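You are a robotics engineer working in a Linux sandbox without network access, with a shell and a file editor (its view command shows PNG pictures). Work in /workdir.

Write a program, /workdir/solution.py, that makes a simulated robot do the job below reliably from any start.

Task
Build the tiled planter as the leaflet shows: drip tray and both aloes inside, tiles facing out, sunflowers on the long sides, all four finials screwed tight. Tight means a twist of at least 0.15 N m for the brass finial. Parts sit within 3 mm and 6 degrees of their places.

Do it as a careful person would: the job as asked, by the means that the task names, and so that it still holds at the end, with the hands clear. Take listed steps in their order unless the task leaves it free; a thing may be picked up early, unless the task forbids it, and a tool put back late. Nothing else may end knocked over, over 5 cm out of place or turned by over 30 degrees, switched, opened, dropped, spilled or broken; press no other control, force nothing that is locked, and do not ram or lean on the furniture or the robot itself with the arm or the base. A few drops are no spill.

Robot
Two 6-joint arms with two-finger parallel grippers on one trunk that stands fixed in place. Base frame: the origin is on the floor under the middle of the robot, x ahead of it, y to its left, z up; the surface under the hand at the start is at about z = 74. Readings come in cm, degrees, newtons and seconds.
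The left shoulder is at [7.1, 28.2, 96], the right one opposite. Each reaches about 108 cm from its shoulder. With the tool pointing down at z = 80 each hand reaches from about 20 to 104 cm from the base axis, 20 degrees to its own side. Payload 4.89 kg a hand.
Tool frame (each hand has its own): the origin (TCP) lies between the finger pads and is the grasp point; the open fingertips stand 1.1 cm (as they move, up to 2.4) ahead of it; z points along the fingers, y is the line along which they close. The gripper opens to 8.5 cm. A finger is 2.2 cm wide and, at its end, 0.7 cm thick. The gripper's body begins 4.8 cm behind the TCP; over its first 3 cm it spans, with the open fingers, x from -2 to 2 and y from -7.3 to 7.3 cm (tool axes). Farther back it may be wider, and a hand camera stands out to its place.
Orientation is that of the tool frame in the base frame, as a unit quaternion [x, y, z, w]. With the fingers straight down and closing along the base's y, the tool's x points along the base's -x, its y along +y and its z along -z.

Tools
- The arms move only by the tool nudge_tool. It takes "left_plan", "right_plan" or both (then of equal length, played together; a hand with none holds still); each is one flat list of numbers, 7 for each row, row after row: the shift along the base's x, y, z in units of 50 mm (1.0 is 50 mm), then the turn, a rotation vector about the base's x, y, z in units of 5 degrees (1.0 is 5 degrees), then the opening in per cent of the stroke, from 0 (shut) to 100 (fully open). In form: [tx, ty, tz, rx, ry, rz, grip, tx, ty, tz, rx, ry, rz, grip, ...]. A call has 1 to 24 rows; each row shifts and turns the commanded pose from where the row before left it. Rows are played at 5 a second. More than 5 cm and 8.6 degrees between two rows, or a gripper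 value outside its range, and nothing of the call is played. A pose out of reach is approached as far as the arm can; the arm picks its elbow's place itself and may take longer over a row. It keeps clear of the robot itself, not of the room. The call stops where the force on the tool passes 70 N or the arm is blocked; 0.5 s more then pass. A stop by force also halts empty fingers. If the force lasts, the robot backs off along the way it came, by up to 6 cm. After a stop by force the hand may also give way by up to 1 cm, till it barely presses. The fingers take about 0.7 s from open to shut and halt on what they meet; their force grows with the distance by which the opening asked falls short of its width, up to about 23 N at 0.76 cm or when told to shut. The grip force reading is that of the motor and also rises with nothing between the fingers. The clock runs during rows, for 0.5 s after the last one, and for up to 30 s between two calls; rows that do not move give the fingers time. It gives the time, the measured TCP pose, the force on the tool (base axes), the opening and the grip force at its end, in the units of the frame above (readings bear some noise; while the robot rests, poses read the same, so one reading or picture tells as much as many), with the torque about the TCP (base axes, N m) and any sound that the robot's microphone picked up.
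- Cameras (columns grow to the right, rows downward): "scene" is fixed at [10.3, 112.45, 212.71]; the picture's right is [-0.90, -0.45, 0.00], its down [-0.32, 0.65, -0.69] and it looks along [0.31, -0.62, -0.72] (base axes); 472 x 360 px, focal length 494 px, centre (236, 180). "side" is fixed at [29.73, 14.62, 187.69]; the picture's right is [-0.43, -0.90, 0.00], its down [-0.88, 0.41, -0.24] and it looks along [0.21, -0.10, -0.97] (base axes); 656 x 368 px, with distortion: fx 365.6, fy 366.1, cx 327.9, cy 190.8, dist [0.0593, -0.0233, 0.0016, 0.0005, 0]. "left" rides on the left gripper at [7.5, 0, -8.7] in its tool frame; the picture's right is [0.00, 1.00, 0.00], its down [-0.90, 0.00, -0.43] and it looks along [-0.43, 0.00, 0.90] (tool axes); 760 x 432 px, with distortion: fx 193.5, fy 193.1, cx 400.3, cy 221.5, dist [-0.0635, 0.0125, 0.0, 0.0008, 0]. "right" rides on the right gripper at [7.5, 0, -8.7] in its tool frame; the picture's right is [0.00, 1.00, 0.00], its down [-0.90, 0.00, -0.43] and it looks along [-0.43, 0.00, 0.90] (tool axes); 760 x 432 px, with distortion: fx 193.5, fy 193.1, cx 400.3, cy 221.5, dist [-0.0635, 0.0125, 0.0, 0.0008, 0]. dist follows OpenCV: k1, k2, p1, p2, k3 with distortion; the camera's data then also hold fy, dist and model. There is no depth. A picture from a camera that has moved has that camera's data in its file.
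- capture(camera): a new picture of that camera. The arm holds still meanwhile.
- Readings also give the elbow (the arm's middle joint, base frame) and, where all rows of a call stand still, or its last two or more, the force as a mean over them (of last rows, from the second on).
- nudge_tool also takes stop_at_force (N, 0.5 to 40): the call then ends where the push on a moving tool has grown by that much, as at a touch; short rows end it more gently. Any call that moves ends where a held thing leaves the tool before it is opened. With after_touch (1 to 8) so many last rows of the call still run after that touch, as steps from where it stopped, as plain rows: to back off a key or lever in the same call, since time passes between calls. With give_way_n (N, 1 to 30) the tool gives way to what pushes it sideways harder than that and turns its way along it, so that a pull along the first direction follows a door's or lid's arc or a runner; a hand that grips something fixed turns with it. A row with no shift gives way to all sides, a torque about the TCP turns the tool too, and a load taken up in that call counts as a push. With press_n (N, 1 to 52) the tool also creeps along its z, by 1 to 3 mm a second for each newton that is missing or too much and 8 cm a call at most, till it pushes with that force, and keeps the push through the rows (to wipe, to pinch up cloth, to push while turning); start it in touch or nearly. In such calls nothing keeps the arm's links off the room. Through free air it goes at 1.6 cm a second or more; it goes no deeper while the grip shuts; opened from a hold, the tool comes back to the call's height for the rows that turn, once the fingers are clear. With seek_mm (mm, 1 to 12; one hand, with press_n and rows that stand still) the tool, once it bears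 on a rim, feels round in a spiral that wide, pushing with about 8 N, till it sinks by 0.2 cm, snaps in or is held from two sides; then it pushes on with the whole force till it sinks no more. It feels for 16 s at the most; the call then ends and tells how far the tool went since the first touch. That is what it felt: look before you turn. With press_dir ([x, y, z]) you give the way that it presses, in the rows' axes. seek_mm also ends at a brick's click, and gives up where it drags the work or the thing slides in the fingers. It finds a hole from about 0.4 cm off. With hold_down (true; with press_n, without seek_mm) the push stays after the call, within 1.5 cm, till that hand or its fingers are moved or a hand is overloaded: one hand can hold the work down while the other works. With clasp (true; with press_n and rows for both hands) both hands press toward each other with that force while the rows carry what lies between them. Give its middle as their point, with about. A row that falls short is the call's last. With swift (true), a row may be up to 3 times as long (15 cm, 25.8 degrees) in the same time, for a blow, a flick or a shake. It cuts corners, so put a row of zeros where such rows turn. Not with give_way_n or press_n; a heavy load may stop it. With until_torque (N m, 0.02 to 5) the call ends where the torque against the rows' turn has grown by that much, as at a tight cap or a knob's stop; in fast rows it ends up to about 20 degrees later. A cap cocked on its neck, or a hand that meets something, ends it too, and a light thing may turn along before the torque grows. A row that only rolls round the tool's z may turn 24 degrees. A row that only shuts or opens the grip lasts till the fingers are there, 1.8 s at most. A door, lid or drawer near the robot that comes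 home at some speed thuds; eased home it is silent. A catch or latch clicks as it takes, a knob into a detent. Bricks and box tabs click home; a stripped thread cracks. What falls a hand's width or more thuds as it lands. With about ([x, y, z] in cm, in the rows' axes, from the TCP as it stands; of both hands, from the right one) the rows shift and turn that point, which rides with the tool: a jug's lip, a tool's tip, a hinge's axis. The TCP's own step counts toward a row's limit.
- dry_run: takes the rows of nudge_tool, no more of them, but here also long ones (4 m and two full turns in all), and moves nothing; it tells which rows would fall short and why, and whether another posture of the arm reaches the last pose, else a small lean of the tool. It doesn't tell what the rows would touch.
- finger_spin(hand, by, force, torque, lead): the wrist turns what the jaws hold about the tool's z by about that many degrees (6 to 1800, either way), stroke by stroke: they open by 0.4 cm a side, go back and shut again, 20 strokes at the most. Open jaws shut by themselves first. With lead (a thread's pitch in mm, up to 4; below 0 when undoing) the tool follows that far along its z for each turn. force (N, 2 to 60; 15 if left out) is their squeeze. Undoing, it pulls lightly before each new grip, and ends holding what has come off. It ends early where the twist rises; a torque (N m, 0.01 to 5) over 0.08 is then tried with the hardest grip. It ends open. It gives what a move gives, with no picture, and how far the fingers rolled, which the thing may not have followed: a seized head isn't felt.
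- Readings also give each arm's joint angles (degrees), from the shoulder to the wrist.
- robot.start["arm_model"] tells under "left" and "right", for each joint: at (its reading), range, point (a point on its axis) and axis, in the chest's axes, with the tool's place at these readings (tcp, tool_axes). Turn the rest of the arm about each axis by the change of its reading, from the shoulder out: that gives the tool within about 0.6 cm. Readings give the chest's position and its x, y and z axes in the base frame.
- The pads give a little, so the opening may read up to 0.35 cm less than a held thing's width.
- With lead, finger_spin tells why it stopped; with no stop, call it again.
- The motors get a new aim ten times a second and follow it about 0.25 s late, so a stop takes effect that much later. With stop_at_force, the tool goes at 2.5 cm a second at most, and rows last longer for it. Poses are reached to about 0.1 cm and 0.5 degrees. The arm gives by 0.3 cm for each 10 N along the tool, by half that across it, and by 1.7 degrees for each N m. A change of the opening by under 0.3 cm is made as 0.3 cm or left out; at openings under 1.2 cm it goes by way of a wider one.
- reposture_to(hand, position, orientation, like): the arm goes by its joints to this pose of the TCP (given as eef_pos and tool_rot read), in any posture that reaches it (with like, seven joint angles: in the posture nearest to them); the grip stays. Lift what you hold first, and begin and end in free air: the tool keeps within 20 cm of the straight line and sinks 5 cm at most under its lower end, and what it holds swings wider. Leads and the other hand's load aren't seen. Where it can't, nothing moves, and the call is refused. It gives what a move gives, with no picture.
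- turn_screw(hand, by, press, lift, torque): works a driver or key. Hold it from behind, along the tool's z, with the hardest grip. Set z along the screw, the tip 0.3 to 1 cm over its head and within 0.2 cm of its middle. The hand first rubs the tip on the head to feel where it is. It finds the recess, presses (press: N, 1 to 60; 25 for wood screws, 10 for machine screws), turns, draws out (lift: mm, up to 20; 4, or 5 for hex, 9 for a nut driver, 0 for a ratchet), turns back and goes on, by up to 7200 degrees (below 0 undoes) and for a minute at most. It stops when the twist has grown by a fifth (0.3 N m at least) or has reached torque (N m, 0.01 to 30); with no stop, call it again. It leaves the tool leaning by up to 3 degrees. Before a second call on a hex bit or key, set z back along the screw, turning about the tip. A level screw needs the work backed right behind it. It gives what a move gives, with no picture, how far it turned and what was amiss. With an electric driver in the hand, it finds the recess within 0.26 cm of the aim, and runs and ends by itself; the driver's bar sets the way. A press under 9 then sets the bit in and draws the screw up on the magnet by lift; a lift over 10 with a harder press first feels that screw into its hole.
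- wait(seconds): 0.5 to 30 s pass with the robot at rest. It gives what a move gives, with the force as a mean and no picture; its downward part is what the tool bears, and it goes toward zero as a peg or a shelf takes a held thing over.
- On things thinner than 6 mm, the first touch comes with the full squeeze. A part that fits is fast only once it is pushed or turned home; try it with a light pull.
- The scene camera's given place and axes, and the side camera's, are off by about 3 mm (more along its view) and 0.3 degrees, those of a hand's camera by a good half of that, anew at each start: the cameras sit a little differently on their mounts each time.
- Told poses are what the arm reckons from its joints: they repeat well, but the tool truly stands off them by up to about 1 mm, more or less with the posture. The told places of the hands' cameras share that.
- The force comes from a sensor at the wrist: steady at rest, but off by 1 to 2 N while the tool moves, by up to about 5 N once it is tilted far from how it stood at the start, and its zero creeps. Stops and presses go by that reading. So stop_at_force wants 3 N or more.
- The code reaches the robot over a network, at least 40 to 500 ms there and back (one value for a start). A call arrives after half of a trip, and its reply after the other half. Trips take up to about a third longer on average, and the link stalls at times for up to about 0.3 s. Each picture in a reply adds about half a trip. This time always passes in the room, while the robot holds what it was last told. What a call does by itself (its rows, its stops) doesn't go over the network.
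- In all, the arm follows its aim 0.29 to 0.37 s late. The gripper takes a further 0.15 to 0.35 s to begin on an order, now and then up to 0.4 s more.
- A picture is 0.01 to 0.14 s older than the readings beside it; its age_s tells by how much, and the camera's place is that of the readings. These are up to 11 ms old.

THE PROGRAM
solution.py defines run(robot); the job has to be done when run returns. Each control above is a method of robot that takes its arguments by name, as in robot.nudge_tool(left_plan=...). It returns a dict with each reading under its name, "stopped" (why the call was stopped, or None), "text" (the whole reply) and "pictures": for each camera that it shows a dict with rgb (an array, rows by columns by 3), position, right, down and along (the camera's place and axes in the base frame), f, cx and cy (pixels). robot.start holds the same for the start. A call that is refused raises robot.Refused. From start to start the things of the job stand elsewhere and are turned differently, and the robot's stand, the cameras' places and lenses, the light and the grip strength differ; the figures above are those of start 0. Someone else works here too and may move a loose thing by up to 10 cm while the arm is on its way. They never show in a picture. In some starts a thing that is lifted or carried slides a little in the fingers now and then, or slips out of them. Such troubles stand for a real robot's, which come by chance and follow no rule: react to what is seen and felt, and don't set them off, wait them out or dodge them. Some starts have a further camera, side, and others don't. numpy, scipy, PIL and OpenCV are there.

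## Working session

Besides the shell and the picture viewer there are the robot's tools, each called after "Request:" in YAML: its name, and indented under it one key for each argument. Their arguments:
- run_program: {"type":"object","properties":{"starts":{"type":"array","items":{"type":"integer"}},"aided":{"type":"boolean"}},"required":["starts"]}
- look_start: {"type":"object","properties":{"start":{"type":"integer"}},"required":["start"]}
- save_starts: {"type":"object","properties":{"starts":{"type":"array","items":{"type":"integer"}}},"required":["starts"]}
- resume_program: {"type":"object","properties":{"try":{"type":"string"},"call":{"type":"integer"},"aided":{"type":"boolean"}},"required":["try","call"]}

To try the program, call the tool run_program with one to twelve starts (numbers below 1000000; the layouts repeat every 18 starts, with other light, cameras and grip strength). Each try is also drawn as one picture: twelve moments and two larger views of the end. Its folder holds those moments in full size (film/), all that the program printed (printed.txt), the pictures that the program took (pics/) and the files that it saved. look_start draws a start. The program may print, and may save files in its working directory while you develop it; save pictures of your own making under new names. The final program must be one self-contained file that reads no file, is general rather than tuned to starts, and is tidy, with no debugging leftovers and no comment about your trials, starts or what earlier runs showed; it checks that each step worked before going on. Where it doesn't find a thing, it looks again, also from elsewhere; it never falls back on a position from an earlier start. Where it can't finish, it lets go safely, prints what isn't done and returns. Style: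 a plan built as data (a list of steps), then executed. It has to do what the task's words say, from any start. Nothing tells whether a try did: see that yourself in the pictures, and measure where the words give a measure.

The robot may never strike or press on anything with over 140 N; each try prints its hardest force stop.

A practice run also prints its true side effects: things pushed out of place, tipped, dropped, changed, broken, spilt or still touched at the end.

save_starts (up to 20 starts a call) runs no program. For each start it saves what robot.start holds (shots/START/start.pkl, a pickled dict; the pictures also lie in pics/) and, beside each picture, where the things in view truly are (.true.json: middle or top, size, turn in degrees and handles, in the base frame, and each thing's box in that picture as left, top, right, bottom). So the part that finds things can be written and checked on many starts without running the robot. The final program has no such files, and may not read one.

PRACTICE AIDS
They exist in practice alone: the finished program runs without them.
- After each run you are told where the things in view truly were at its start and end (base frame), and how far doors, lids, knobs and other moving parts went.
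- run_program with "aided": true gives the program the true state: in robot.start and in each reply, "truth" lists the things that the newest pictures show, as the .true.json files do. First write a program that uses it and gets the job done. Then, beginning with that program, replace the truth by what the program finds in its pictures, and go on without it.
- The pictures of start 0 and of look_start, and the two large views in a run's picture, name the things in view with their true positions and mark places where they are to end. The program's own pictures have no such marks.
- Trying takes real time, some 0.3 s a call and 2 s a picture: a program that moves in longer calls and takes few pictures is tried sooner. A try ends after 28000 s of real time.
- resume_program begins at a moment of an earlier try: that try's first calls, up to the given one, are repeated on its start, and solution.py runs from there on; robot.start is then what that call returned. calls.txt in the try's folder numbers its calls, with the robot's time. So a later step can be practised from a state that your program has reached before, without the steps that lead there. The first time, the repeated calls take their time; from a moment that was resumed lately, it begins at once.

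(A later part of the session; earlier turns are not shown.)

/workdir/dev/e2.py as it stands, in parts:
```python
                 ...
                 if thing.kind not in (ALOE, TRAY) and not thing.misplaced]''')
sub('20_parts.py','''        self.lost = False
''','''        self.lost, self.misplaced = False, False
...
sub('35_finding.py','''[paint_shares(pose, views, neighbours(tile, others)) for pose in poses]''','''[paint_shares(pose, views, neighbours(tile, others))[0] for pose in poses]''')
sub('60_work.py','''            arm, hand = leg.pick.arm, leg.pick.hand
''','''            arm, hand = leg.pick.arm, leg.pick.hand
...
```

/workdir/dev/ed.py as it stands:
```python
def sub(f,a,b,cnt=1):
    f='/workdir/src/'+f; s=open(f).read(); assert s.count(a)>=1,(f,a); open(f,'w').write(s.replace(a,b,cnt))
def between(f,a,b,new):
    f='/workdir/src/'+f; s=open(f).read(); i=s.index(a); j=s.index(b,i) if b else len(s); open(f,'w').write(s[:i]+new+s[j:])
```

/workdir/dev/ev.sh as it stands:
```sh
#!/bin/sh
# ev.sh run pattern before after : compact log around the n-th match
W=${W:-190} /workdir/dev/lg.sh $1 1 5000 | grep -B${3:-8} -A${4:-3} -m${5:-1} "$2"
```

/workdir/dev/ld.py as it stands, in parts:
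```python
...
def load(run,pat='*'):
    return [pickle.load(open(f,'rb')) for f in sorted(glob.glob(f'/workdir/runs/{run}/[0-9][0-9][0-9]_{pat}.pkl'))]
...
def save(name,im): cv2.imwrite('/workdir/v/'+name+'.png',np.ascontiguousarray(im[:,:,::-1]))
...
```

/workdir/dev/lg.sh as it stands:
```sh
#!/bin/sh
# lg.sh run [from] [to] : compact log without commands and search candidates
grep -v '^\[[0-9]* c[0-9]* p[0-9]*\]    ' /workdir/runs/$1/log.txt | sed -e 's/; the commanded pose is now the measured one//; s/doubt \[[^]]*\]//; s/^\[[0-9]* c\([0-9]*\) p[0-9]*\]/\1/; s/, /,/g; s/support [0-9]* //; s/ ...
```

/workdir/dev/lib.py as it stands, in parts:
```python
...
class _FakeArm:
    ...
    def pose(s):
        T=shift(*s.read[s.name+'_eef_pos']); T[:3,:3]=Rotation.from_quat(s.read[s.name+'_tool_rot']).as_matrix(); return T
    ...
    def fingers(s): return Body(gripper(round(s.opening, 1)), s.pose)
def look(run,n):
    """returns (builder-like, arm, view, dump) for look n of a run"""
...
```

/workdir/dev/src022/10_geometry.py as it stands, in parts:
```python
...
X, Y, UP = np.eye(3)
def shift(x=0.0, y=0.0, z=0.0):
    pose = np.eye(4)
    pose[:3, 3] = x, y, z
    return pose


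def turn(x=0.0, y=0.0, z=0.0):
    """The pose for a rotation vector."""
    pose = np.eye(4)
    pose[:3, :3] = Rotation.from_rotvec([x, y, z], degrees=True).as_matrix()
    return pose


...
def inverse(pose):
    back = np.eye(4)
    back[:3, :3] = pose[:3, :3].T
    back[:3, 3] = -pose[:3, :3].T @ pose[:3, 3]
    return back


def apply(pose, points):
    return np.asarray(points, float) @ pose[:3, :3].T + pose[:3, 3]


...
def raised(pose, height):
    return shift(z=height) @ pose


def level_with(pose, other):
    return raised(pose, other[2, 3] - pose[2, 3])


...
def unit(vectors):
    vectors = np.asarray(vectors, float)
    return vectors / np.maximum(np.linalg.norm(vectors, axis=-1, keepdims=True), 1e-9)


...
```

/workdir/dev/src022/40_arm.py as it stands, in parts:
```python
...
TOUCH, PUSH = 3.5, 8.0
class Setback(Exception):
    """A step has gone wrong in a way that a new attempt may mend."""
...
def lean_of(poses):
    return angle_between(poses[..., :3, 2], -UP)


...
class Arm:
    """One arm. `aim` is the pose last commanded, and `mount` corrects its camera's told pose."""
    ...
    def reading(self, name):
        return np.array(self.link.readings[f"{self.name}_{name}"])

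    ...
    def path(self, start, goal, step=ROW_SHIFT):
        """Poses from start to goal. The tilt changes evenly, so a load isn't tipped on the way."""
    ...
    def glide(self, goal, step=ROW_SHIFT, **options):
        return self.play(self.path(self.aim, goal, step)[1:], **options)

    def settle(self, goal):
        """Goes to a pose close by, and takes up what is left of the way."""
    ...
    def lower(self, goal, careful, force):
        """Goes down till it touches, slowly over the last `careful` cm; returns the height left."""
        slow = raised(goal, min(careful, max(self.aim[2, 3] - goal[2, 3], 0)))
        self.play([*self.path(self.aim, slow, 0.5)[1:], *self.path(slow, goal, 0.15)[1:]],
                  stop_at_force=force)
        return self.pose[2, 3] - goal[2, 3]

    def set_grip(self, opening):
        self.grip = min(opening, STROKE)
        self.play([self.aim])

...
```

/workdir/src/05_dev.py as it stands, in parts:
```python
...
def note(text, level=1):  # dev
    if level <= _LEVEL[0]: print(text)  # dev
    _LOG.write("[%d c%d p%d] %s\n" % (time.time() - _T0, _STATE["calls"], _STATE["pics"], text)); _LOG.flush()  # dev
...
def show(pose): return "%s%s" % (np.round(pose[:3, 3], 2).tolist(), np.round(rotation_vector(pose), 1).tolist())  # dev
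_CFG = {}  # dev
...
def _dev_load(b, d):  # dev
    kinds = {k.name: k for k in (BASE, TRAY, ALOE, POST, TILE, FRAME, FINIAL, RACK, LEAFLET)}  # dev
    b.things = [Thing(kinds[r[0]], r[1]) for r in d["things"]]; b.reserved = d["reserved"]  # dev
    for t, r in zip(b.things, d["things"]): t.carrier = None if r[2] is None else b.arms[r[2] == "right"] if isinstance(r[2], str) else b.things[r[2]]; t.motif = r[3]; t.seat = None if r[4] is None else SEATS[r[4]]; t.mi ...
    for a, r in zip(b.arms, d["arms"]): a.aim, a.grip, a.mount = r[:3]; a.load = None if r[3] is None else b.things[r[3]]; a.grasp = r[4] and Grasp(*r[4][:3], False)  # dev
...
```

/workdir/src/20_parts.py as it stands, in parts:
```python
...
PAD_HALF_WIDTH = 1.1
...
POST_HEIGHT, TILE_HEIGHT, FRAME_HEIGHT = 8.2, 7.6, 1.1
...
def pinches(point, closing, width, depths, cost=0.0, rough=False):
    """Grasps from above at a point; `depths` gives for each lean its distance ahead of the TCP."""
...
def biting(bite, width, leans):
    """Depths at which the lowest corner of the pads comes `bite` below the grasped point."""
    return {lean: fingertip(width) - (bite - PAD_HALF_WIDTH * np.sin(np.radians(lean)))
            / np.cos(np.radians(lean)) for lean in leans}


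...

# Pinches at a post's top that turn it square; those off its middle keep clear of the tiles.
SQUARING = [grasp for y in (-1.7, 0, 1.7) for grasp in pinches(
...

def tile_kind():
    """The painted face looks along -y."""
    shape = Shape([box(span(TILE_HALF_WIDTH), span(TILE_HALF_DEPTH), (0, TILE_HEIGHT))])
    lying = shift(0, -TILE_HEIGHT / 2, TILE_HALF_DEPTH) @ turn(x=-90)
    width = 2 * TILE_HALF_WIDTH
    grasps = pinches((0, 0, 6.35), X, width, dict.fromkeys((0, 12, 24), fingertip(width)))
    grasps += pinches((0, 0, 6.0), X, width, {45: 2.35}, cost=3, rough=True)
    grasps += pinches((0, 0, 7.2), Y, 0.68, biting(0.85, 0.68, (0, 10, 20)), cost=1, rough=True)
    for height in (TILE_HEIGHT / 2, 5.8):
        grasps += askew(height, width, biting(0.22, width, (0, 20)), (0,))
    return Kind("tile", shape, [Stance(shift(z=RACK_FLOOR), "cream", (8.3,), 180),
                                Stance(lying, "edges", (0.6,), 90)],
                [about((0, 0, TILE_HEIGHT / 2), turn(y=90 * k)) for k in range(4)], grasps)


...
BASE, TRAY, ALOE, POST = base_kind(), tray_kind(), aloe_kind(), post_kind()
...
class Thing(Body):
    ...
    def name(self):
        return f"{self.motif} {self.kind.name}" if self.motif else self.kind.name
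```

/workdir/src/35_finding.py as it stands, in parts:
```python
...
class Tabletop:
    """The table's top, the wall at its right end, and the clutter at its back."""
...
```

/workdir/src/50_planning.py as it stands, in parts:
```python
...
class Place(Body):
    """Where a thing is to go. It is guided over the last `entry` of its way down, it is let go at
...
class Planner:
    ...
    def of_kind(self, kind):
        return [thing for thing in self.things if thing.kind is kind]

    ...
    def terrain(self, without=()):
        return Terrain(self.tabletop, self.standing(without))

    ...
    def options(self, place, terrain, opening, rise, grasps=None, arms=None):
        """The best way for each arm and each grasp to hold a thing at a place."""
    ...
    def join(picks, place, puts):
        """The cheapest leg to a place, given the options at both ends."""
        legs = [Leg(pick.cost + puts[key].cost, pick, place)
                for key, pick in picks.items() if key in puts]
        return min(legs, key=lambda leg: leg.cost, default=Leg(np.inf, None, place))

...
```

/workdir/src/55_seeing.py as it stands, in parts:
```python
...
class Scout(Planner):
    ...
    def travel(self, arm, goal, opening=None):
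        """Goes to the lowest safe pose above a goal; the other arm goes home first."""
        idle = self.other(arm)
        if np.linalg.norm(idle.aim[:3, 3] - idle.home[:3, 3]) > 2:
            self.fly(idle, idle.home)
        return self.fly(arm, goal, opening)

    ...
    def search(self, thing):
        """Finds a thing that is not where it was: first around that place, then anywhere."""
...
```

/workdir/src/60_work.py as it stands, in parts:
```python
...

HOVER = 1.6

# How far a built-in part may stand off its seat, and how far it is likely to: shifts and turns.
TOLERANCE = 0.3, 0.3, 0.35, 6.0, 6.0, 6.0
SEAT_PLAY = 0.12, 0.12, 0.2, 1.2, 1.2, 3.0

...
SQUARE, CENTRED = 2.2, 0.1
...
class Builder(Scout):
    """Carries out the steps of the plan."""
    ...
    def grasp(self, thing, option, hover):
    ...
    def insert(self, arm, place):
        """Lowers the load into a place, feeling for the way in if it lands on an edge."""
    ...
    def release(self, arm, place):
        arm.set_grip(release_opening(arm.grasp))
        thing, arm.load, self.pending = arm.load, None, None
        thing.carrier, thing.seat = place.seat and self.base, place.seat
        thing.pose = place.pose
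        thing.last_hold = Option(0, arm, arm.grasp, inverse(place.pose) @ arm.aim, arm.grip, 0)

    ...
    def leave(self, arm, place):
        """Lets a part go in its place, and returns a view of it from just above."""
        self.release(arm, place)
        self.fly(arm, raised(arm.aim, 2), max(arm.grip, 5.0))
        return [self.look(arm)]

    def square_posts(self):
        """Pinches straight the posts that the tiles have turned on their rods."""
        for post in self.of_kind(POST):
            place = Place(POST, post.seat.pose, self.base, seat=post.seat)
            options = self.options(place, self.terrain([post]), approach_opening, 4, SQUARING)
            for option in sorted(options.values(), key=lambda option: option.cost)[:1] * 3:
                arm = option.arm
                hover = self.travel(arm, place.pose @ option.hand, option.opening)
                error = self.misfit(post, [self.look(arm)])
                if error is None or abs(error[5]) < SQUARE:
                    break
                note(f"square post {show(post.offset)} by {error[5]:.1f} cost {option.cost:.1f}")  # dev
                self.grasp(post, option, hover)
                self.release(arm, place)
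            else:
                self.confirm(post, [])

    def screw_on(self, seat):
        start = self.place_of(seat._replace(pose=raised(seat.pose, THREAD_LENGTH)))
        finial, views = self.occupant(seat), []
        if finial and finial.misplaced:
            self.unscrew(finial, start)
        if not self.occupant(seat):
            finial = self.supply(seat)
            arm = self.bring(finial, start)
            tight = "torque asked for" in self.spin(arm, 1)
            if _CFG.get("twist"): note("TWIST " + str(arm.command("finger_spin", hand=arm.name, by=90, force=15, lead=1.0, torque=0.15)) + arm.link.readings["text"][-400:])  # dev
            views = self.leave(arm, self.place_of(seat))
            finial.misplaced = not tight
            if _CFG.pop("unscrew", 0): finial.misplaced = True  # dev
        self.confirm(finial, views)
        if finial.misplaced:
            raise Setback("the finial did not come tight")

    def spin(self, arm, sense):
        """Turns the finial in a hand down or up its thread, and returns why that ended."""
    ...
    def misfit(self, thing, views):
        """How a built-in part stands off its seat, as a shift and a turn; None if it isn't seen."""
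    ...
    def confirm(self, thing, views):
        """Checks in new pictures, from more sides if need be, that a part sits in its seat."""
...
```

```bash
cd /workdir; W=200 dev/ev.sh 025_start101 "not to be seen" 32 60 | grep -v '^[0-9]*    aloe' | cut -c1-190
```

```text
135   misfit tray [-0.04,0.06,0.07][-0.7,0,-0.1] score [0.61,0.57,0.56,0.33] 
137   base [74.23,-2.27,74.0][0,0,64.5] moved [-0.03,0,0][0,0,-0.1] score 0.67 
137   misfit tray [-0.33,0.03,-0.04][-0.1,0.2,0.3] score [0.66,0.54,0.47,0.41] 
139   base [74.24,-2.28,74.0][0,0,64.6] moved [0,-0.01,0][0,0,0.1] score 0.64 
139   misfit tray [-0.15,-0.06,-0.39][1.4,0.9,0.6] score [0.64,0.55,0.29,0.34] 
142   base [74.23,-2.26,74.0][0,0,64.8] moved [0.01,0.02,0][0,0,0.1] score 0.59 
142   misfit tray [0.3,0.02,0][0,-0.1,0.1] score [0.64,0.6,0.46,0.41] 
142   centre tray -0.09 0.02 0.2 of 4
142 == 5 fit aloe 1 of 2 t324.1 cpu 66 mem 167
142 take aloe [55.11,-23.97,74.0][0,0,0] right lean 31 cost 5.5 to [72.27,-6.42,76.2][0,0,64.8]
144   refit aloe [55.16,-23.95,74.0][0,0,0] moved [0.06,0.01,0][0,0,0] score 0.86 [] 
149   grasp opening 5.56 of 5.6 err [-0.01,-0.04,-0.07][0.2,0.2,0.2] F [ 0.  -0.8  0.3]
152   base [74.27,-2.33,74.0][0,0,64.7] moved [-0.04,-0.06,0][0,0,-0.1] score 0.53 
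156   insert aloe left 0.21 lateral [0.   0.02] F [0.2 1.6 2.2] 
162   base [74.2,-2.26,74.0][0,0,64.6] moved [0.04,0.09,0][0,0,0] score 0.63 
162   misfit aloe [0.16,-0.33,0.31][-1.5,-0.5,0.3] score [0.61,0.57,0.52,0.34] 
164   base [74.24,-2.29,74.0][0,0,64.6] moved [-0.02,-0.05,0][0,0,-0.1] score 0.62 
164   misfit aloe [0.03,0.23,-0.01][-0.8,0.6,0.4] score [0.29,0.26,0.25,0.29] 
166   base [74.23,-2.27,74.0][0,0,64.5] moved [0.01,0.02,0][0,0,-0.1] score 0.64 
166   misfit aloe [0.2,-0.12,0.13][-3.3,-0.3,0] score [0.5,0.48,0.32,0.33] 
169   base [74.25,-2.28,74.0][0,0,64.6] moved [0,-0.02,0][0,0,0.2] score 0.61 
169   misfit aloe [-0.2,-0.1,0.13][-2.4,1.4,0.3] score [0.32,0.27,0.3,0.29] 
169   centre aloe inf inf inf of 2
169   base [74.27,-2.33,74.0][0,0,64.7] moved [-0.04,-0.05,0][0,0,0.1] score 0.58 
169   misfit aloe [0,-0.18,2.06][-0.1,-0.1,0] score [0.38,0.3,0.35,0.4] 
172   base [74.26,-2.3,74.0][0,0,64.6] moved [0.02,0.03,0][0,0,-0.1] score 0.57 
172   misfit aloe [0.33,-0.07,0.12][-2.6,-0.9,0.8] score [0.32,0.27,0.28,0.26] 
174   base [74.25,-2.29,74.0][0,0,64.6] moved [0.01,0.01,0][0,0,0] score 0.57 
174   misfit aloe [-0.17,0.01,1.13][-1.8,-0.8,-0.3] score [0.34,0.32,0.35,0.29] 
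176   base [74.25,-2.29,74.0][0,0,64.6] moved [0,0.01,0][0,0,0] score 0.58 
176   misfit aloe [-0.12,-0.13,0.1][-4.7,-2.8,-0.1] score [0.34,0.28,0.32,0.26] 
176   base [74.25,-2.29,74.0][0,0,64.6] moved [0,0,0][0,0,0] score 0.58 
176 SETBACK fit aloe 1 of 2: the aloe is not to be seen in its place 
211 SETBACK fit aloe 1 of 2: the aloe was not found again 
213   base [74.22,-2.26,74.0][0,0,64.7] moved [0.01,0.04,0][0,0,0] score 0.65 
213   misfit aloe [0.18,-0.3,0.52][-0.8,-0.2,0] score [0.31,0.58,0.52,0.39] 
215   base [74.24,-2.27,74.0][0,0,64.6] moved [0.01,-0.02,0][0,0,-0.1] score 0.59 
215   misfit aloe [-0.15,0.22,2.05][-1.0,1.3,-0.9] score [0.24,0.28,0.25,0.3] 
217   base [74.24,-2.29,74.0][0,0,64.6] moved [-0.02,-0.01,0][0,0,0] score 0.62 
217   misfit aloe [0.19,-0.12,0.15][-3.3,-0.4,0] score [0.49,0.47,0.3,0.31] 
220   base [74.23,-2.27,74.0][0,0,64.7] moved [0.01,0.02,0][0,0,0.1] score 0.62 
220   misfit aloe [0.04,0.2,1.96][-3.7,0.8,0.9] score [0.29,0.25,0.25,0.33] 
220   centre aloe inf inf inf of 2
223   base [74.27,-2.28,74.0][0,0,64.5] moved [0.01,-0.03,0][0,0,-0.2] score 0.59 
223   misfit aloe [-0.02,0.22,0.64][0.7,1.0,0.2] score [0.27,0.3,0.28,0.29] 
225   base [74.25,-2.27,74.0][0,0,64.6] moved [0,0.01,0][0,0,0.1] score 0.60 
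225   misfit aloe [0.5,-0.03,0.03][0.2,0.2,-0.1] score [0.32,0.3,0.22,0.22] 
227   base [74.25,-2.27,74.0][0,0,64.6] moved [0,0,0][0,0,0] score 0.60 
227   misfit aloe [0.21,-0.55,-0.02][-0.7,-0.3,-1.2] score [0.59,0.57,0.28,0.27] 
229   base [74.24,-2.28,74.0][0,0,64.7] moved [-0.01,0.01,0][0,0,0] score 0.60 
229   misfit aloe [0.19,-0.51,0.06][-1.5,-0.3,-0.2] score [0.35,0.45,0.26,0.27] 
229 SETBACK fit aloe 1 of 2: the aloe does not sit right 
229 take aloe [72.81,-6.49,76.26][0,0,64.7] right lean 31 cost 11.1 to [72.0,-26.0,74.0][0,0,64.7]
232   base [74.27,-2.35,74.0][0,0,64.7] moved [-0.05,-0.06,0][0,0,0] score 0.58 
237   grasp opening 5.53 of 5.6 err [-0.01,-0.02,0.06][-0.1,-0.2,0] F [0.6 0.6 2. ]
241 take aloe [72.0,-26.0,74.0][0,0,64.7] right lean 31 cost 5.5 to [72.3,-6.51,76.2][0,0,64.7]
244   refit aloe [71.89,-26.41,74.0][0,0,64.7] moved [-0.42,-0.07,0][0,0,0] score 0.83 [] 
244 take aloe [71.89,-26.41,74.0][0,0,64.7] right lean 31 cost 5.5 to [72.3,-6.51,76.2][0,0,64.7]
246   refit aloe [71.89,-26.42,74.0][0,0,64.7] moved [0,-0.01,0][0,0,0] score 0.85 [] 
248   grasp opening 5.47 of 5.6 err [0.03,0.01,-0.1][0,0,0] F [ 0.3 -0.2  0.4]
251   base [74.29,-2.35,74.0][0,0,64.7] moved [0,-0.02,0][0,0,0] score 0.57 
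256   insert aloe left 0.03 lateral [-0.  0.] F [1.4 0.1 4.4] 
262   base [74.25,-2.25,74.0][0,0,64.8] moved [0.07,0.08,0][0,0,0.1] score 0.60 
262   misfit aloe [-0.07,0.02,0.2][-0.1,-0.1,0] score [0.65,0.61,0.59,0.38] 
264   base [74.24,-2.29,74.0][0,0,64.6] moved [-0.04,-0.01,0][0,0,-0.2] score 0.62 
264   misfit aloe [-0.1,-0.1,0.08][0.1,-0.3,0.4] score [0.63,0.43,0.45,0.3] 
266   base [74.21,-2.28,74.0][0,0,64.5] moved [0,0.02,0][0,0,0] score 0.65 
266   misfit aloe [-0.06,-0.01,-0.09][1.7,0.1,0] score [0.69,0.42,0.43,0.3] 
269   base [74.25,-2.28,74.0][0,0,64.7] moved [0.02,-0.03,0][0,0,0.1] score 0.59 
269   misfit aloe [-0.06,-0.08,0.05][-0.9,0.1,-0.2] score [0.64,0.58,0.39,0.34] 
269   centre aloe -0.07 -0.04 0.0 of 4
269 == 6 fit aloe 2 of 2 t597.8 cpu 77 mem 174
269 take aloe [64.24,-46.57,74.0][0,0,0] right lean 31 cost 5.9 to [76.22,1.88,76.2][0,0,64.7]
272   refit aloe [64.28,-46.54,74.0][0,0,0] moved [0.04,0.03,0][0,0,0] score 0.82 [] 
275   grasp opening 5.56 of 5.6 err [0.01,-0.01,-0.09][0,-0.1,0.1] F [ 0.7 -1.2  0.8]
278   base [74.22,-2.23,74.0][0,0,64.7] moved [0.02,0.05,0][0,0,0] score 0.55 
283   insert aloe left 0.02 lateral [ 0.01 -0.03] F [-1.6 -1.9  1. ] 
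289   base [74.25,-2.26,74.0][0,0,64.6] moved [-0.01,-0.04,0][0,0,0] score 0.64 
289   misfit aloe [-0.2,0.03,0.19][-0.1,-0.2,-0.3] score [0.65,0.61,0.42,0.3] 
291   base [74.24,-2.28,74.0][0,0,64.7] moved [-0.03,0,0][0,0,0.1] score 0.62 
291   misfit aloe [-0.16,-0.04,-0.05][-0.1,0,0] score [0.61,0.43,0.46,0.34] 
293   base [74.22,-2.3,74.0][0,0,64.6] moved [-0.03,0,0][0,0,-0.1] score 0.68 
293   misfit aloe [-0.16,0.03,-0.07][1.3,0.3,0.3] score [0.7,0.64,0.46,0.3] 
296   base [74.25,-2.27,74.0][0,0,64.7] moved [0.04,-0.01,0][0,0,0.1] score 0.60 
296   misfit aloe [-0.08,-0.07,0.22][-0.3,0.2,0] score [0.65,0.61,0.43,0.43] 
296   centre aloe -0.16 -0.01 -0.0 of 4
300   base [74.21,-2.22,74.0][0,0,64.7] moved [0.02,0.06,0][0,0,0] score 0.59 
305   grasp opening 5.56 of 5.6 err [0,0,-0.08][-0.3,-0.1,-0.1] F [-1.2 -1.1  0.4]
314   base [74.22,-2.27,74.0][0,0,64.6] moved [-0.04,-0.03,0][0,0,-0.1] score 0.65 
314   misfit aloe [0.06,-0.05,0.2][-0.1,-0.4,0.2] score [0.65,0.6,0.58,0.4] 
316   base [74.24,-2.27,74.0][0,0,64.7] moved [0.01,-0.01,0][0,0,0.1] score 0.62 
316   misfit aloe [0.04,-0.13,0.1][-0.3,-1.0,-0.3] score [0.67,0.62,0.48,0.48] 
318   base [74.23,-2.3,74.0][0,0,64.6] moved [-0.04,-0.01,0][0,0,0] score 0.68 
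```

```bash
cd /workdir; cat > dev/ends.py <<'E'
import sys,glob,json,numpy as np,cv2
from PIL import Image
# montage of the last hand-camera picture of each try
run=sys.argv[1]; tiles=[]
for d in sorted(glob.glob(f'/workdir/runs/{run}_start*'),key=lambda s:int(s.split('start')[-1])):
    f=sorted(glob.glob(d+'/pics/*.png'),key=lambda s:int(s.split('/')[-1].split('_')[0]))[-1]
    im=np.array(Image.open(f).convert('RGB'))[60:432,200:600]
    im=np.ascontiguousarray(im); cv2.putText(im,d.split('start')[-1],(5,22),0,0.8,(255,0,0),2); tiles.append(im)
while len(tiles)%4: tiles.append(tiles[0]*0)
Image.fromarray(np.vstack([np.hstack(tiles[i:i+4]) for i in range(0,len(tiles),4)])).save('/workdir/v/ends.png')
E
python3 dev/ends.py 025; python3 -c "
from PIL import Image; print(Image.open('/workdir/runs/025_start99/film.png').size, Image.open('/workdir/runs/025_start99/film/11_2123s.png').size)"
```

```text
(1280, 1000) (640, 400)
```

View /workdir/v/ends.png

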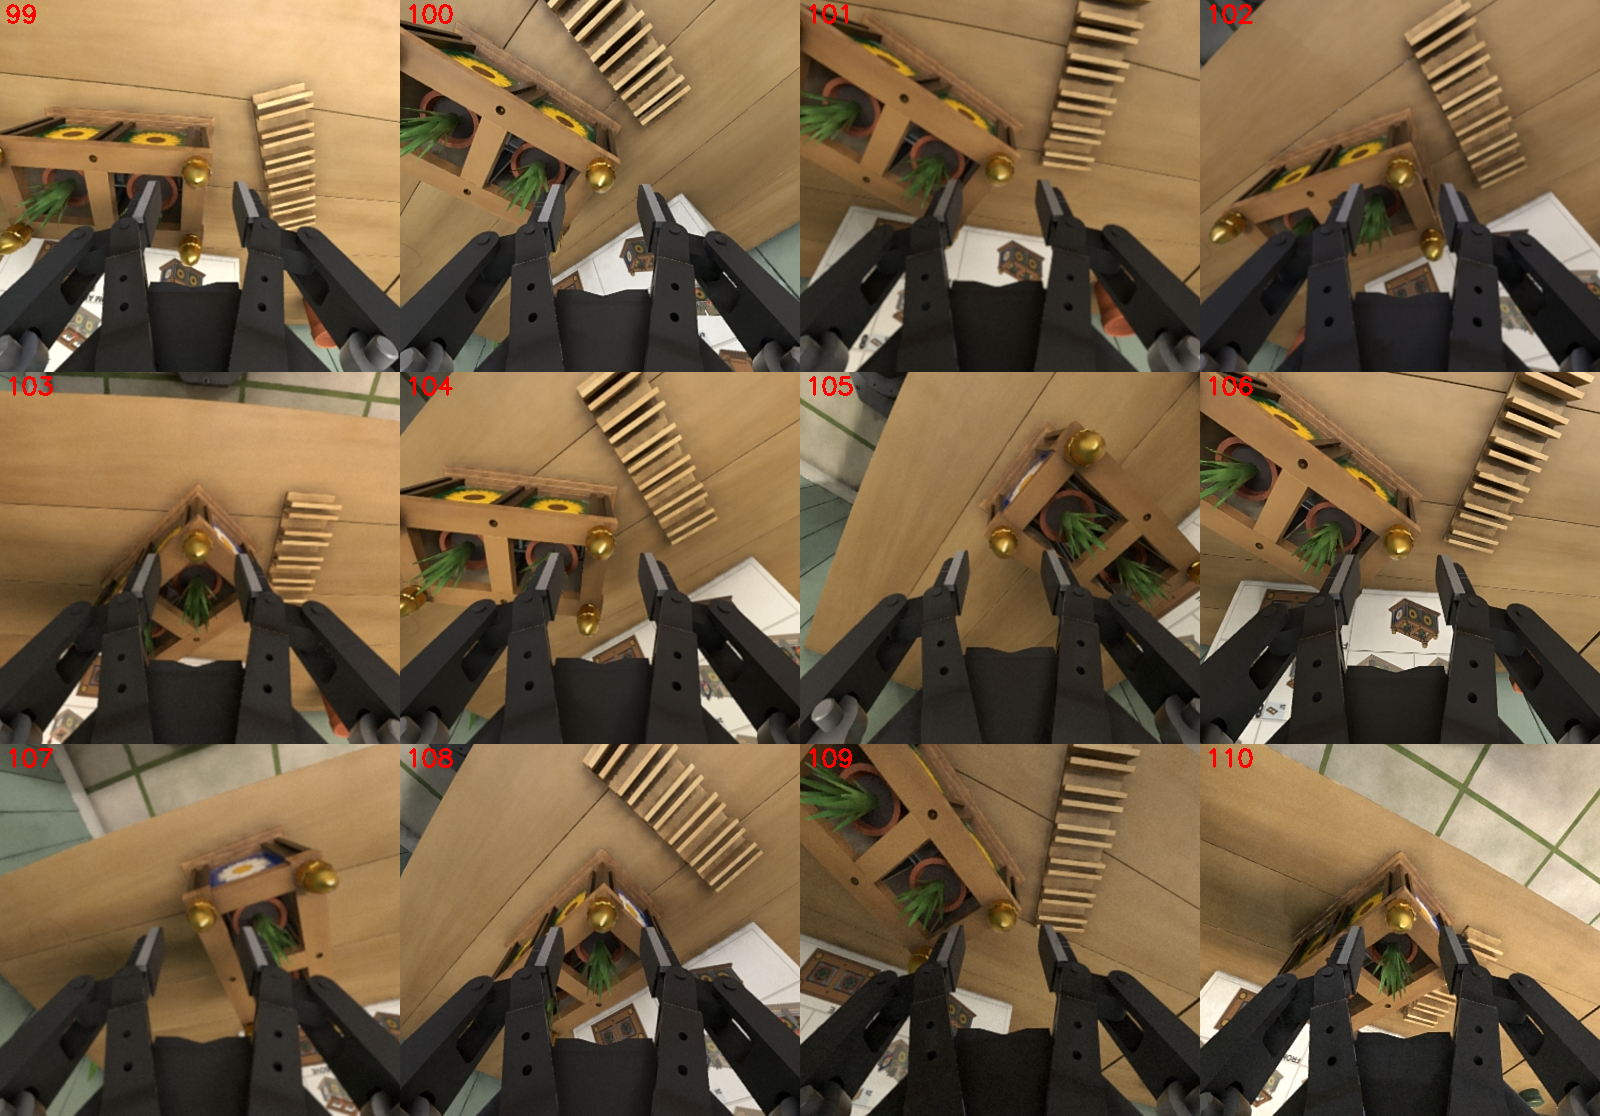

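View /workdir/runs/025_start101/film.png

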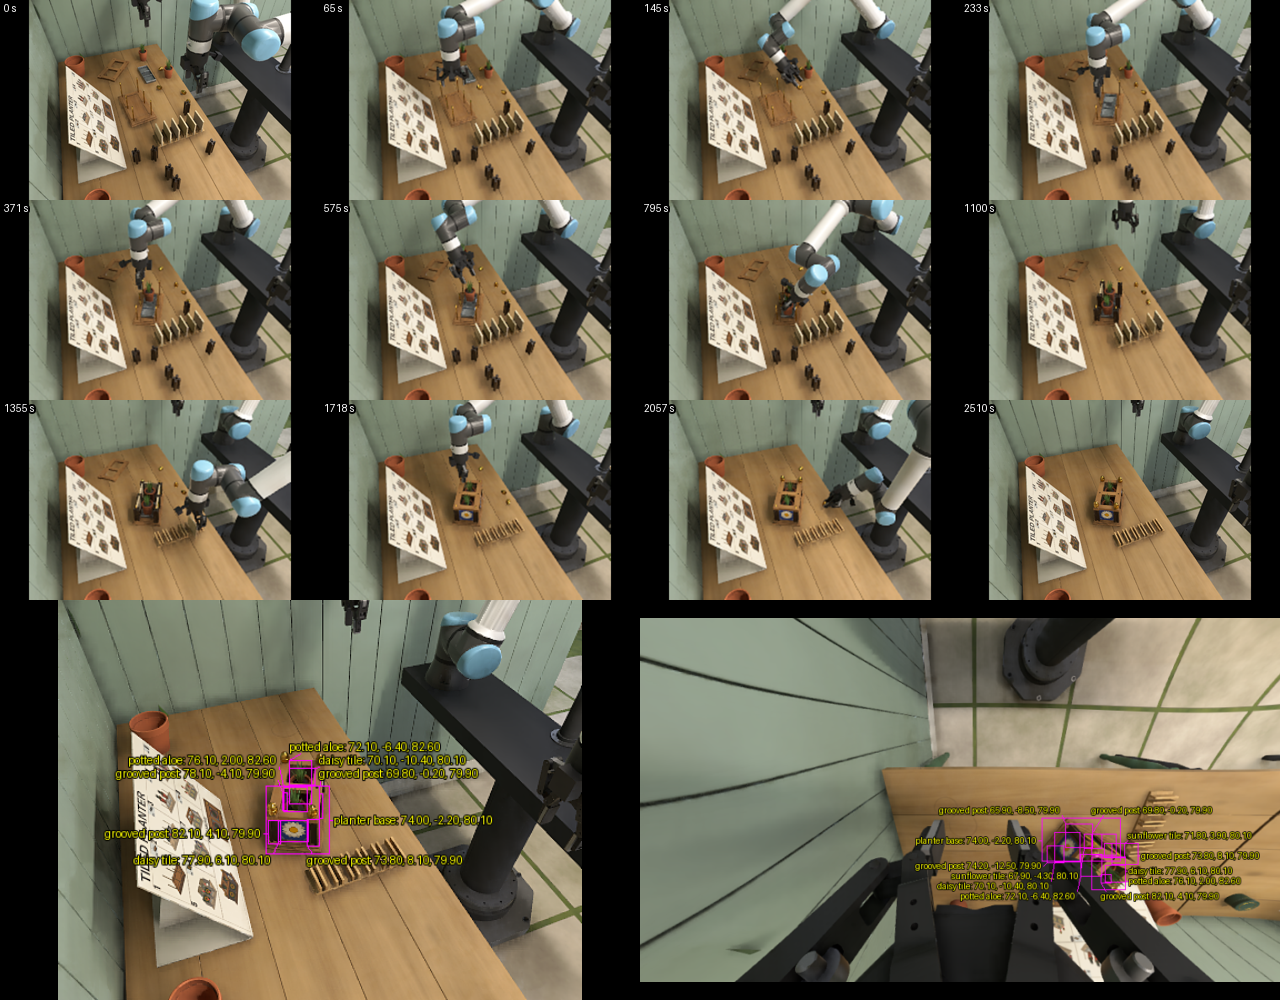

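```bash
cd /workdir; W=170 dev/lg.sh 025_start101 1 5000 | sed -n '/== 17 /,/== 22 /p' | grep -v '^[0-9]*    tile\|  base \[' | cut -c1-150
```

```text
575 == 17 square the posts for the end tiles t1226.6 cpu 95 mem 174
578   misfit post [0.01,-0.01,-0.11][-0.1,0.2,1.1] score [0.75,0.67,0.42,0.42] 
581   misfit post [0.03,0.02,-0.14][0.1,0.3,0] score [0.75,0.64,0.43,0.35] 
583   misfit post [0.02,-0.03,-0.14][0.2,0.1,-0.2] score [0.75,0.62,0.4,0.34] 
586   misfit post [0.09,-0.01,-0.02][-0.1,-0.2,0.2] score [0.66,0.58,0.49,0.46] 
588   misfit post [0.03,-0.09,-0.1][-0.1,-0.2,0.6] score [0.65,0.54,0.47,0.36] 
591   misfit post [0.04,0.08,-0.04][0.8,0,1.5] score [0.69,0.6,0.45,0.43] 
591 == 18 fit daisy tile 1 of 2 t1264.6 cpu 98 mem 174
591 take daisy tile [72.07,17.72,74.8][0,0,-88.0] left lean 0 cost 0.5 to [70.31,-10.6,76.32][0,0,-25.3]
595   refit daisy tile [72.09,17.75,74.8][0,0,-87.6] moved [-0.03,0.02,0][0,0,0.4] score 0.90 [] 
600   grasp opening 7.6 of 7.54 err [0,0.04,-0.09][0,0.2,0.1] F [-0.3 -0.5  2.3]
608   insert daisy tile left -0.10 lateral [0.04 0.04] F [-0.2 -0.8 -0.8] 
614   misfit daisy tile [-0.15,0.03,0.12][0.1,0,0.1] score [0.85,0.81,0.38,0.39] 
614   paint [0.06 0.41] seen 0.99
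614 == 19 fit daisy tile 2 of 2 t1306.2 cpu 100 mem 174
614 take daisy tile [60.02,17.27,74.8][0,0,-87.6] left lean 0 cost 0.6 to [77.95,5.94,76.32][0,0,154.6]
616   refit daisy tile [60.09,17.26,74.8][0,0,-87.6] moved [0.01,0.08,0][0,0,0] score 0.83 [] 
621   grasp opening 7.6 of 7.54 err [-0.05,-0.05,-0.03][0,-0.1,0] F [-0.6 -0.6 -0.9]
622 SETBACK fit daisy tile 2 of 2: the daisy tile slipped out of the fingers 
629 found daisy tile at [59.92,18.59,74.8][0,0,-86.7] 
629 take daisy tile [59.92,18.59,74.8][0,0,-86.7] left lean 0 cost 3.5 to [77.95,5.94,76.32][0,0,154.6]
632   refit daisy tile [59.89,18.64,74.8][0,0,-86.9] moved [-0.05,-0.03,0][0,0,-0.2] score 0.87 [] 
637   grasp opening 7.6 of 7.54 err [0.03,0.01,0][0,-0.2,0] F [ 0.1 -0.9 -0.6]
643   insert daisy tile left 3.96 lateral [0.01 0.02] F [ 0.1 -0.3  0. ] 
645   probe -0.0 -0.13 -0.0
647   insert daisy tile left -0.14 lateral [0.09 0.18] F [ 0.3 -0.4 -1.4] 
654   misfit daisy tile [0.03,0.03,0.1][0,0.3,-0.1] score [0.88,0.62,0.41,0.36] 
654   paint [0.06 0.49] seen 0.98
654 == 20 square the posts for the frame t1393.1 cpu 103 mem 174
657   misfit post [0.05,0.01,-0.13][0.1,0.1,1.2] score [0.74,0.64,0.45,0.4] 
660   misfit post [0.01,-0.08,-0.05][0.2,0,-0.5] score [0.77,0.72,0.53,0.47] 
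663   misfit post [0.04,-0.03,-0.17][0,-0.1,-0.5] score [0.69,0.61,0.37,0.3] 
666   misfit post [-0.01,-0.04,0][-0.3,0.1,-3.6] score [0.83,0.76,0.64,0.49] 
666 square post [-9.15,4.57,1.83][0,0,0] by -3.6 cost 9.8
671   grasp opening 2.4 of 2.4 err [-0.03,0.07,0.02][0.3,-0.1,-0.3] F [0.8 1.1 0.1]
675   misfit post [-0.02,-0.04,-0.05][0,0,3.5] score [0.74,0.69,0.55,0.53] 
675 square post [-9.15,4.57,1.83][0,0,0] by 3.5 cost 9.8
680   grasp opening 2.45 of 2.4 err [0.01,0.07,-0.07][-0.4,-0.1,-0.2] F [ 0.5 -0.1 -0.3]
684   misfit post [-0.02,-0.05,0][0,-0.1,3.4] score [0.73,0.67,0.54,0.51] 
684 square post [-9.15,4.57,1.83][0,0,0] by 3.4 cost 9.8
689   grasp opening 2.45 of 2.4 err [-0.02,0.07,0][0.2,-0.1,0] F [0.9 1.7 0.1]
693   misfit post [0,-0.06,-0.1][0,-0.3,6.6] score [0.73,0.57,0.54,0.48] 
695   misfit post [-0.07,0.02,0.11][-0.4,-0.4,5.2] score [0.7,0.63,0.49,0.44] 
698   misfit post [-0.06,-0.06,-0.13][-0.4,0.2,2.3] score [0.73,0.61,0.33,0.28] 
698 square post [-9.15,-4.57,1.83][0,0,0] by 2.3 cost 9.9
703   grasp opening 2.45 of 2.4 err [0.04,0.04,0.04][0.4,0,0.1] F [ 1.6 -0.3  0.7]
707   misfit post [-0.01,-0.01,-0.07][0,-0.6,-2.6] score [0.73,0.65,0.36,0.37] 
707 square post [-9.15,-4.57,1.83][0,0,0] by -2.6 cost 9.9
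712   grasp opening 2.45 of 2.4 err [-0.07,0.01,-0.12][0.1,0,0.2] F [2.3 1.  1.2]
716   misfit post [0,-0.07,-0.08][-0.2,-0.6,-4.1] score [0.74,0.66,0.37,0.33] 
716 square post [-9.15,-4.57,1.83][0,0,0] by -4.1 cost 9.9
718   grasp opening 2.48 of 2.4 err [0.02,-0.01,-0.01][0.1,-0.1,-0.3] F [ 1.6 -0.2  0.9]
722   misfit post [0.04,0.06,-0.06][0.3,-0.4,-7.7] score [0.66,0.5,0.51,0.45] 
724   misfit post [-0.01,-0.03,-0.01][0.2,-0.4,-7.3] score [0.65,0.49,0.45,0.4] 
726   misfit post [-0.02,-0.06,0.01][0.2,-0.5,-6.3] score [0.62,0.46,0.42,0.38] 
728   misfit post [-0.03,-0.03,-0.02][0,-0.3,-5.9] score [0.62,0.44,0.41,0.37] 
731   misfit post [0.05,0.03,-0.08][0.5,-0.1,1.5] score [0.66,0.58,0.42,0.43] 
731 == 21 fit frame 1 of 1 t1539.9 cpu 112 mem 174
731 take frame [85.01,-41.91,74.0][0,0,52.0] right lean 28 cost 10.8 to [74.18,-2.34,84.03][0,0,64.7]
735   refit frame [85.03,-41.86,74.0][0,0,52.2] moved [0.05,0.02,0][0,0,0.2] score 0.42 [] 
735   refit frame [85.03,-41.86,74.0][0,0,52.2] moved [0.05,0.02,0][0,0,0.3] score 0.42 [] 
740   grasp opening 2.19 of 2.2 err [-0.02,-0.04,-0.01][-0.1,0.1,0] F [-0.4 -2.1 -1.1]
747   insert frame left 2.19 lateral [0.02 0.09] F [-0.7 -1.6 -1.2] 
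748   seek stopped in row 4 (right hand): it sank and bears again,or is held from two sides lateral [ 0.14  0.1  -0.11]
749   insert frame left -0.11 lateral [0.14 0.1 ] F [ 0. -1. -1.] 
753   misfit frame [-0.03,0.11,0.09][0.4,0.2,-0.2] score [0.61,0.57,0.26,0.12] 
753 == 22 screw on finial 1 of 4 t1583.6 cpu 114 mem 174
```

```bash
cd /workdir; python3 - <<'E'
import glob,re
for f in sorted(glob.glob('runs/02[0235]*/log.txt')):
    L=[l for l in open(f).read().split('\n') if not re.match(r'\[\d+ c\d+ p\d+\]     ',l)]
    step=None; cur=None; out=[]
    for i,l in enumerate(L):
        m=re.search(r'== (\d+) ',l)
        if m: step=int(m[1])
        m=re.search(r'square post \[(.*?), (.*?),.* by (\S+) cost (\S+)',l)
        if m:
            nxt=next((x for x in L[i+1:i+8] if 'misfit post' in x),'')
            y=re.search(r'\]\[.*?, .*?, (.*?)\]',nxt)
            key=(step,m[1],m[2],m[4])
            if not out or out[-1][0]!=key: out.append([key,[m[3]]])
            out[-1][1].append(y and y[1])
    for k,v in out: print(f.split('/')[1].replace('_start','_'),k[0],k[1],k[2],'c'+k[3],' '.join(map(str,v)))
E
```

```text
020_56 17 9.15 4.57 c1.2 2.8 -0.3
020_60 17 -9.15 4.57 c1.4 2.4 -0.3
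020_63 17 -9.15 4.57 c1.4 2.2 -0.1
020_63 20 9.15 -4.57 c9.8 -2.6 1.9
020_65 20 -9.15 -4.57 c9.9 3.7 -2.0
020_66 20 -9.15 -4.57 c9.9 3.1 0.1
022_67 20 9.15 -4.57 c9.8 -4.8 0.4
022_68 20 -9.15 -4.57 c9.9 4.8 3.4 5.1 0.3
022_70 20 9.15 4.57 c9.8 2.7 -0.1
022_72 20 -9.15 -4.57 c9.8 2.8 3.6 3.7 1.6
022_73 20 -9.15 4.57 c9.8 -3.9 -1.7
022_73 20 9.15 -4.57 c10.9 2.3 -2.5 -1.8
022_73 20 -9.15 -4.57 c9.9 2.4 1.2
022_74 17 -9.15 -4.57 c2.0 -2.4 0.1
022_74 20 9.15 4.57 c9.8 2.4 1.6
022_76 20 9.15 4.57 c9.8 2.4 -0.3
022_77 20 -9.15 -4.57 c9.9 3.0 -1.1
023_80 17 9.15 -4.57 c0.8 2.2 -0.4
023_80 20 -9.15 -4.57 c9.9 5.0 3.8 3.8 1.3
023_81 17 9.15 4.57 c1.0 -2.3 0.3
023_81 20 -9.15 4.57 c9.8 -2.6 3.9 4.1 3.2
023_82 17 -9.15 4.57 c1.2 2.3 -0.4
023_82 17 0.0 4.57 c1.2 2.6 -0.6
023_83 17 9.15 4.57 c1.2 2.5 -0.6
023_88 17 0.0 4.57 c1.2 2.3 -0.0
023_88 17 9.15 4.57 c1.1 -2.4 0.5
025_101 20 -9.15 4.57 c9.8 -3.6 3.5 3.4 6.6
025_101 20 -9.15 -4.57 c9.9 2.3 -2.6 -4.1 -7.7
025_102 20 -9.15 -4.57 c9.8 3.0 3.9 3.2 0.7
025_102 20 9.15 4.57 c9.8 4.0 -0.4
025_102 20 9.15 -4.57 c9.8 -4.1 -0.5
025_103 17 -9.15 -4.57 c1.0 2.6 0.8
025_104 20 9.15 -4.57 c9.9 3.0 2.7 2.3 2.1
025_105 20 9.15 4.57 c9.8 2.5 4.5 2.1
025_106 17 -0.0 4.57 c1.2 2.8 -0.2
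025_106 17 -9.15 4.57 c1.3 2.9 -0.6
025_107 17 9.15 -4.57 c1.2 3.1 -0.1
```

```bash
cd /workdir/dev; rm -rf src025; cp -r ../src src025; export OMP_NUM_THREADS=1 OPENBLAS_NUM_THREADS=1; python3 - <<'E'
from ed import *
between('20_parts.py',"# Pinches at a post's top that turn it square","def tile_kind",'''# A post is turned square by a pinch at its top. Where tiles are in the way of that, the edges of
# both fingers come down STANDOFF from one of its faces and push that face flat.
STANDOFF = 0.65
SQUARING_PINCHES = pinches((0, 0, POST_HEIGHT), X, 2.4, biting(0.9, 2.4, (0, 12, 24)))
SQUARING_PUSHES = pinches((1.18 + STANDOFF + PAD_HALF_WIDTH, 0, POST_HEIGHT), Y, 1.1,
                          biting(0.8, 1.3, (0, 12, 24)))


''')
between('60_work.py',"    def square_posts(self):","    def screw_on",'''    def square_posts(self):
        """Straightens the posts that the tiles have turned on their rods."""
        for post in self.of_kind(POST):
            place = Place(POST, post.seat.pose, self.base, seat=post.seat)
            holds = self.options(place, self.terrain([post]), approach_opening, 4, SQUARING_PINCHES)
            ways = holds or self.options(place, self.terrain(), release_opening, 4, SQUARING_PUSHES)
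            if _CFG.get("skew") and not holds and ways: o = min(ways.values(), key=lambda o: o.cost); h = self.travel(o.arm, raised(place.pose @ o.hand, 3), VIEWING); self.misfit(post, [self.look(o.arm)]); _CFG["skew"] *= -1; note(f"SKEW {_CFG['skew']}"); self.push_square(post, o._replace(hand=turn(z=_CFG["skew"]) @ o.hand), h)  # dev
            for option in sorted(ways.values(), key=lambda option: option.cost)[:1] * 3:
                arm = option.arm
                hover = self.travel(arm, raised(place.pose @ option.hand, 3), VIEWING)
                error = self.misfit(post, [self.look(arm)])
                if error is None or abs(error[5]) < SQUARE:
                    break
                note(f"square post {show(post.offset)} by {error[5]:.1f} cost {option.cost:.1f} {'pinch' if holds else 'push'} {arm.name} lean {lean_of(place.pose @ option.hand):.0f}")  # dev
                arm.set_grip(option.opening)
                if holds:
                    self.grasp(post, option, hover)
                    self.release(arm, place)
                else:
                    self.push_square(post, option, hover)
            else:
                self.confirm(post, [])

    def push_square(self, post, option, hover):
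        arm, tool = option.arm, post.pose @ option.hand
        if _CFG.get("skew"): arm.set_grip(option.opening)  # dev
        arm.settle(level_with(tool, hover))
        if arm.lower(tool, 0.6, TOUCH) > 0.2:
            raise Setback("the fingers met something on their way to the post")
        inward = unit(apply(post.pose, POST_HEIGHT * UP) - tool[:3, 3]) * (1, 1, 0)
        arm.glide(shift(*(STANDOFF + 0.3) * unit(inward)) @ tool, 0.1, stop_at_force=TOUCH)
        note(f"  pushed {(inverse(tool) @ arm.pose)[:3, 3].round(2)} F {arm.reading('ft_force')} {(arm.link.readings['stopped'] or '')[:30]}")  # dev
        arm.glide(tool, 0.3)

''')
sub('60_work.py',"inward = unit(apply(post.pose, POST_HEIGHT * UP) - tool[:3, 3]) * (1, 1, 0)\n        arm.glide(shift(*(STANDOFF + 0.3) * unit(inward)) @ tool","inward = unit((post.middle - tool[:3, 3]) * (1, 1, 0))\n        arm.glide(shift(*(STANDOFF + 0.3) * inward) @ tool")
sub('60_work.py',"HOVER = 1.6\n","HOVER = 1.6\n\n# An opening at which the camera sees what is below the fingers.\nVIEWING = 5.0\n")
sub('60_work.py',"max(arm.grip, 5.0))","max(arm.grip, VIEWING))")
E
cat > sq.py <<'E'
import sys; sys.path.insert(0,'/workdir/dev')
import os; os.chdir('/tmp')
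from lib import *
class L: pass
for d in sorted(glob.glob('/workdir/runs/02[35]*')):
    if not os.path.exists(d+'/step20.pkl'): continue
    D=pickle.load(open(d+'/step20.pkl','rb')); link=L(); link.readings=D['read']
    b=Builder([Arm(link,n) for n in('left','right')]); _dev_load(b,D)
    b.tabletop=Tabletop.__new__(Tabletop); b.tabletop.__dict__,_=pickle.load(open(d+'/top.pkl','rb'))
    row=[]
    for post in b.of_kind(POST):
        place=Place(POST,post.seat.pose,b.base,seat=post.seat)
        h=b.options(place,b.terrain([post]),approach_opening,4,SQUARING_PINCHES); w=h or b.options(place,b.terrain(),release_opening,4,SQUARING_PUSHES)
        o=min(w.values(),key=lambda o:o.cost,default=None)
        row.append('none' if not o else '%s%s %.1f %d (%.0f,%.0f)'%('PI' if h else 'pu',o.arm.name[0],o.cost,round(lean_of(place.pose@o.hand)),*(o.hand[:2,3]*np.sign(post.offset[:2,3]+1e-9))))
    print(d[-3:],' | '.join(row))
E
python3 sq.py
```

```text
Traceback (most recent call last):
  File "/workdir/dev/sq.py", line 8, in <module>
    b=Builder([Arm(link,n) for n in('left','right')]); _dev_load(b,D)
                                                       ^^^^^^^^^
NameError: name '_dev_load' is not defined
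```

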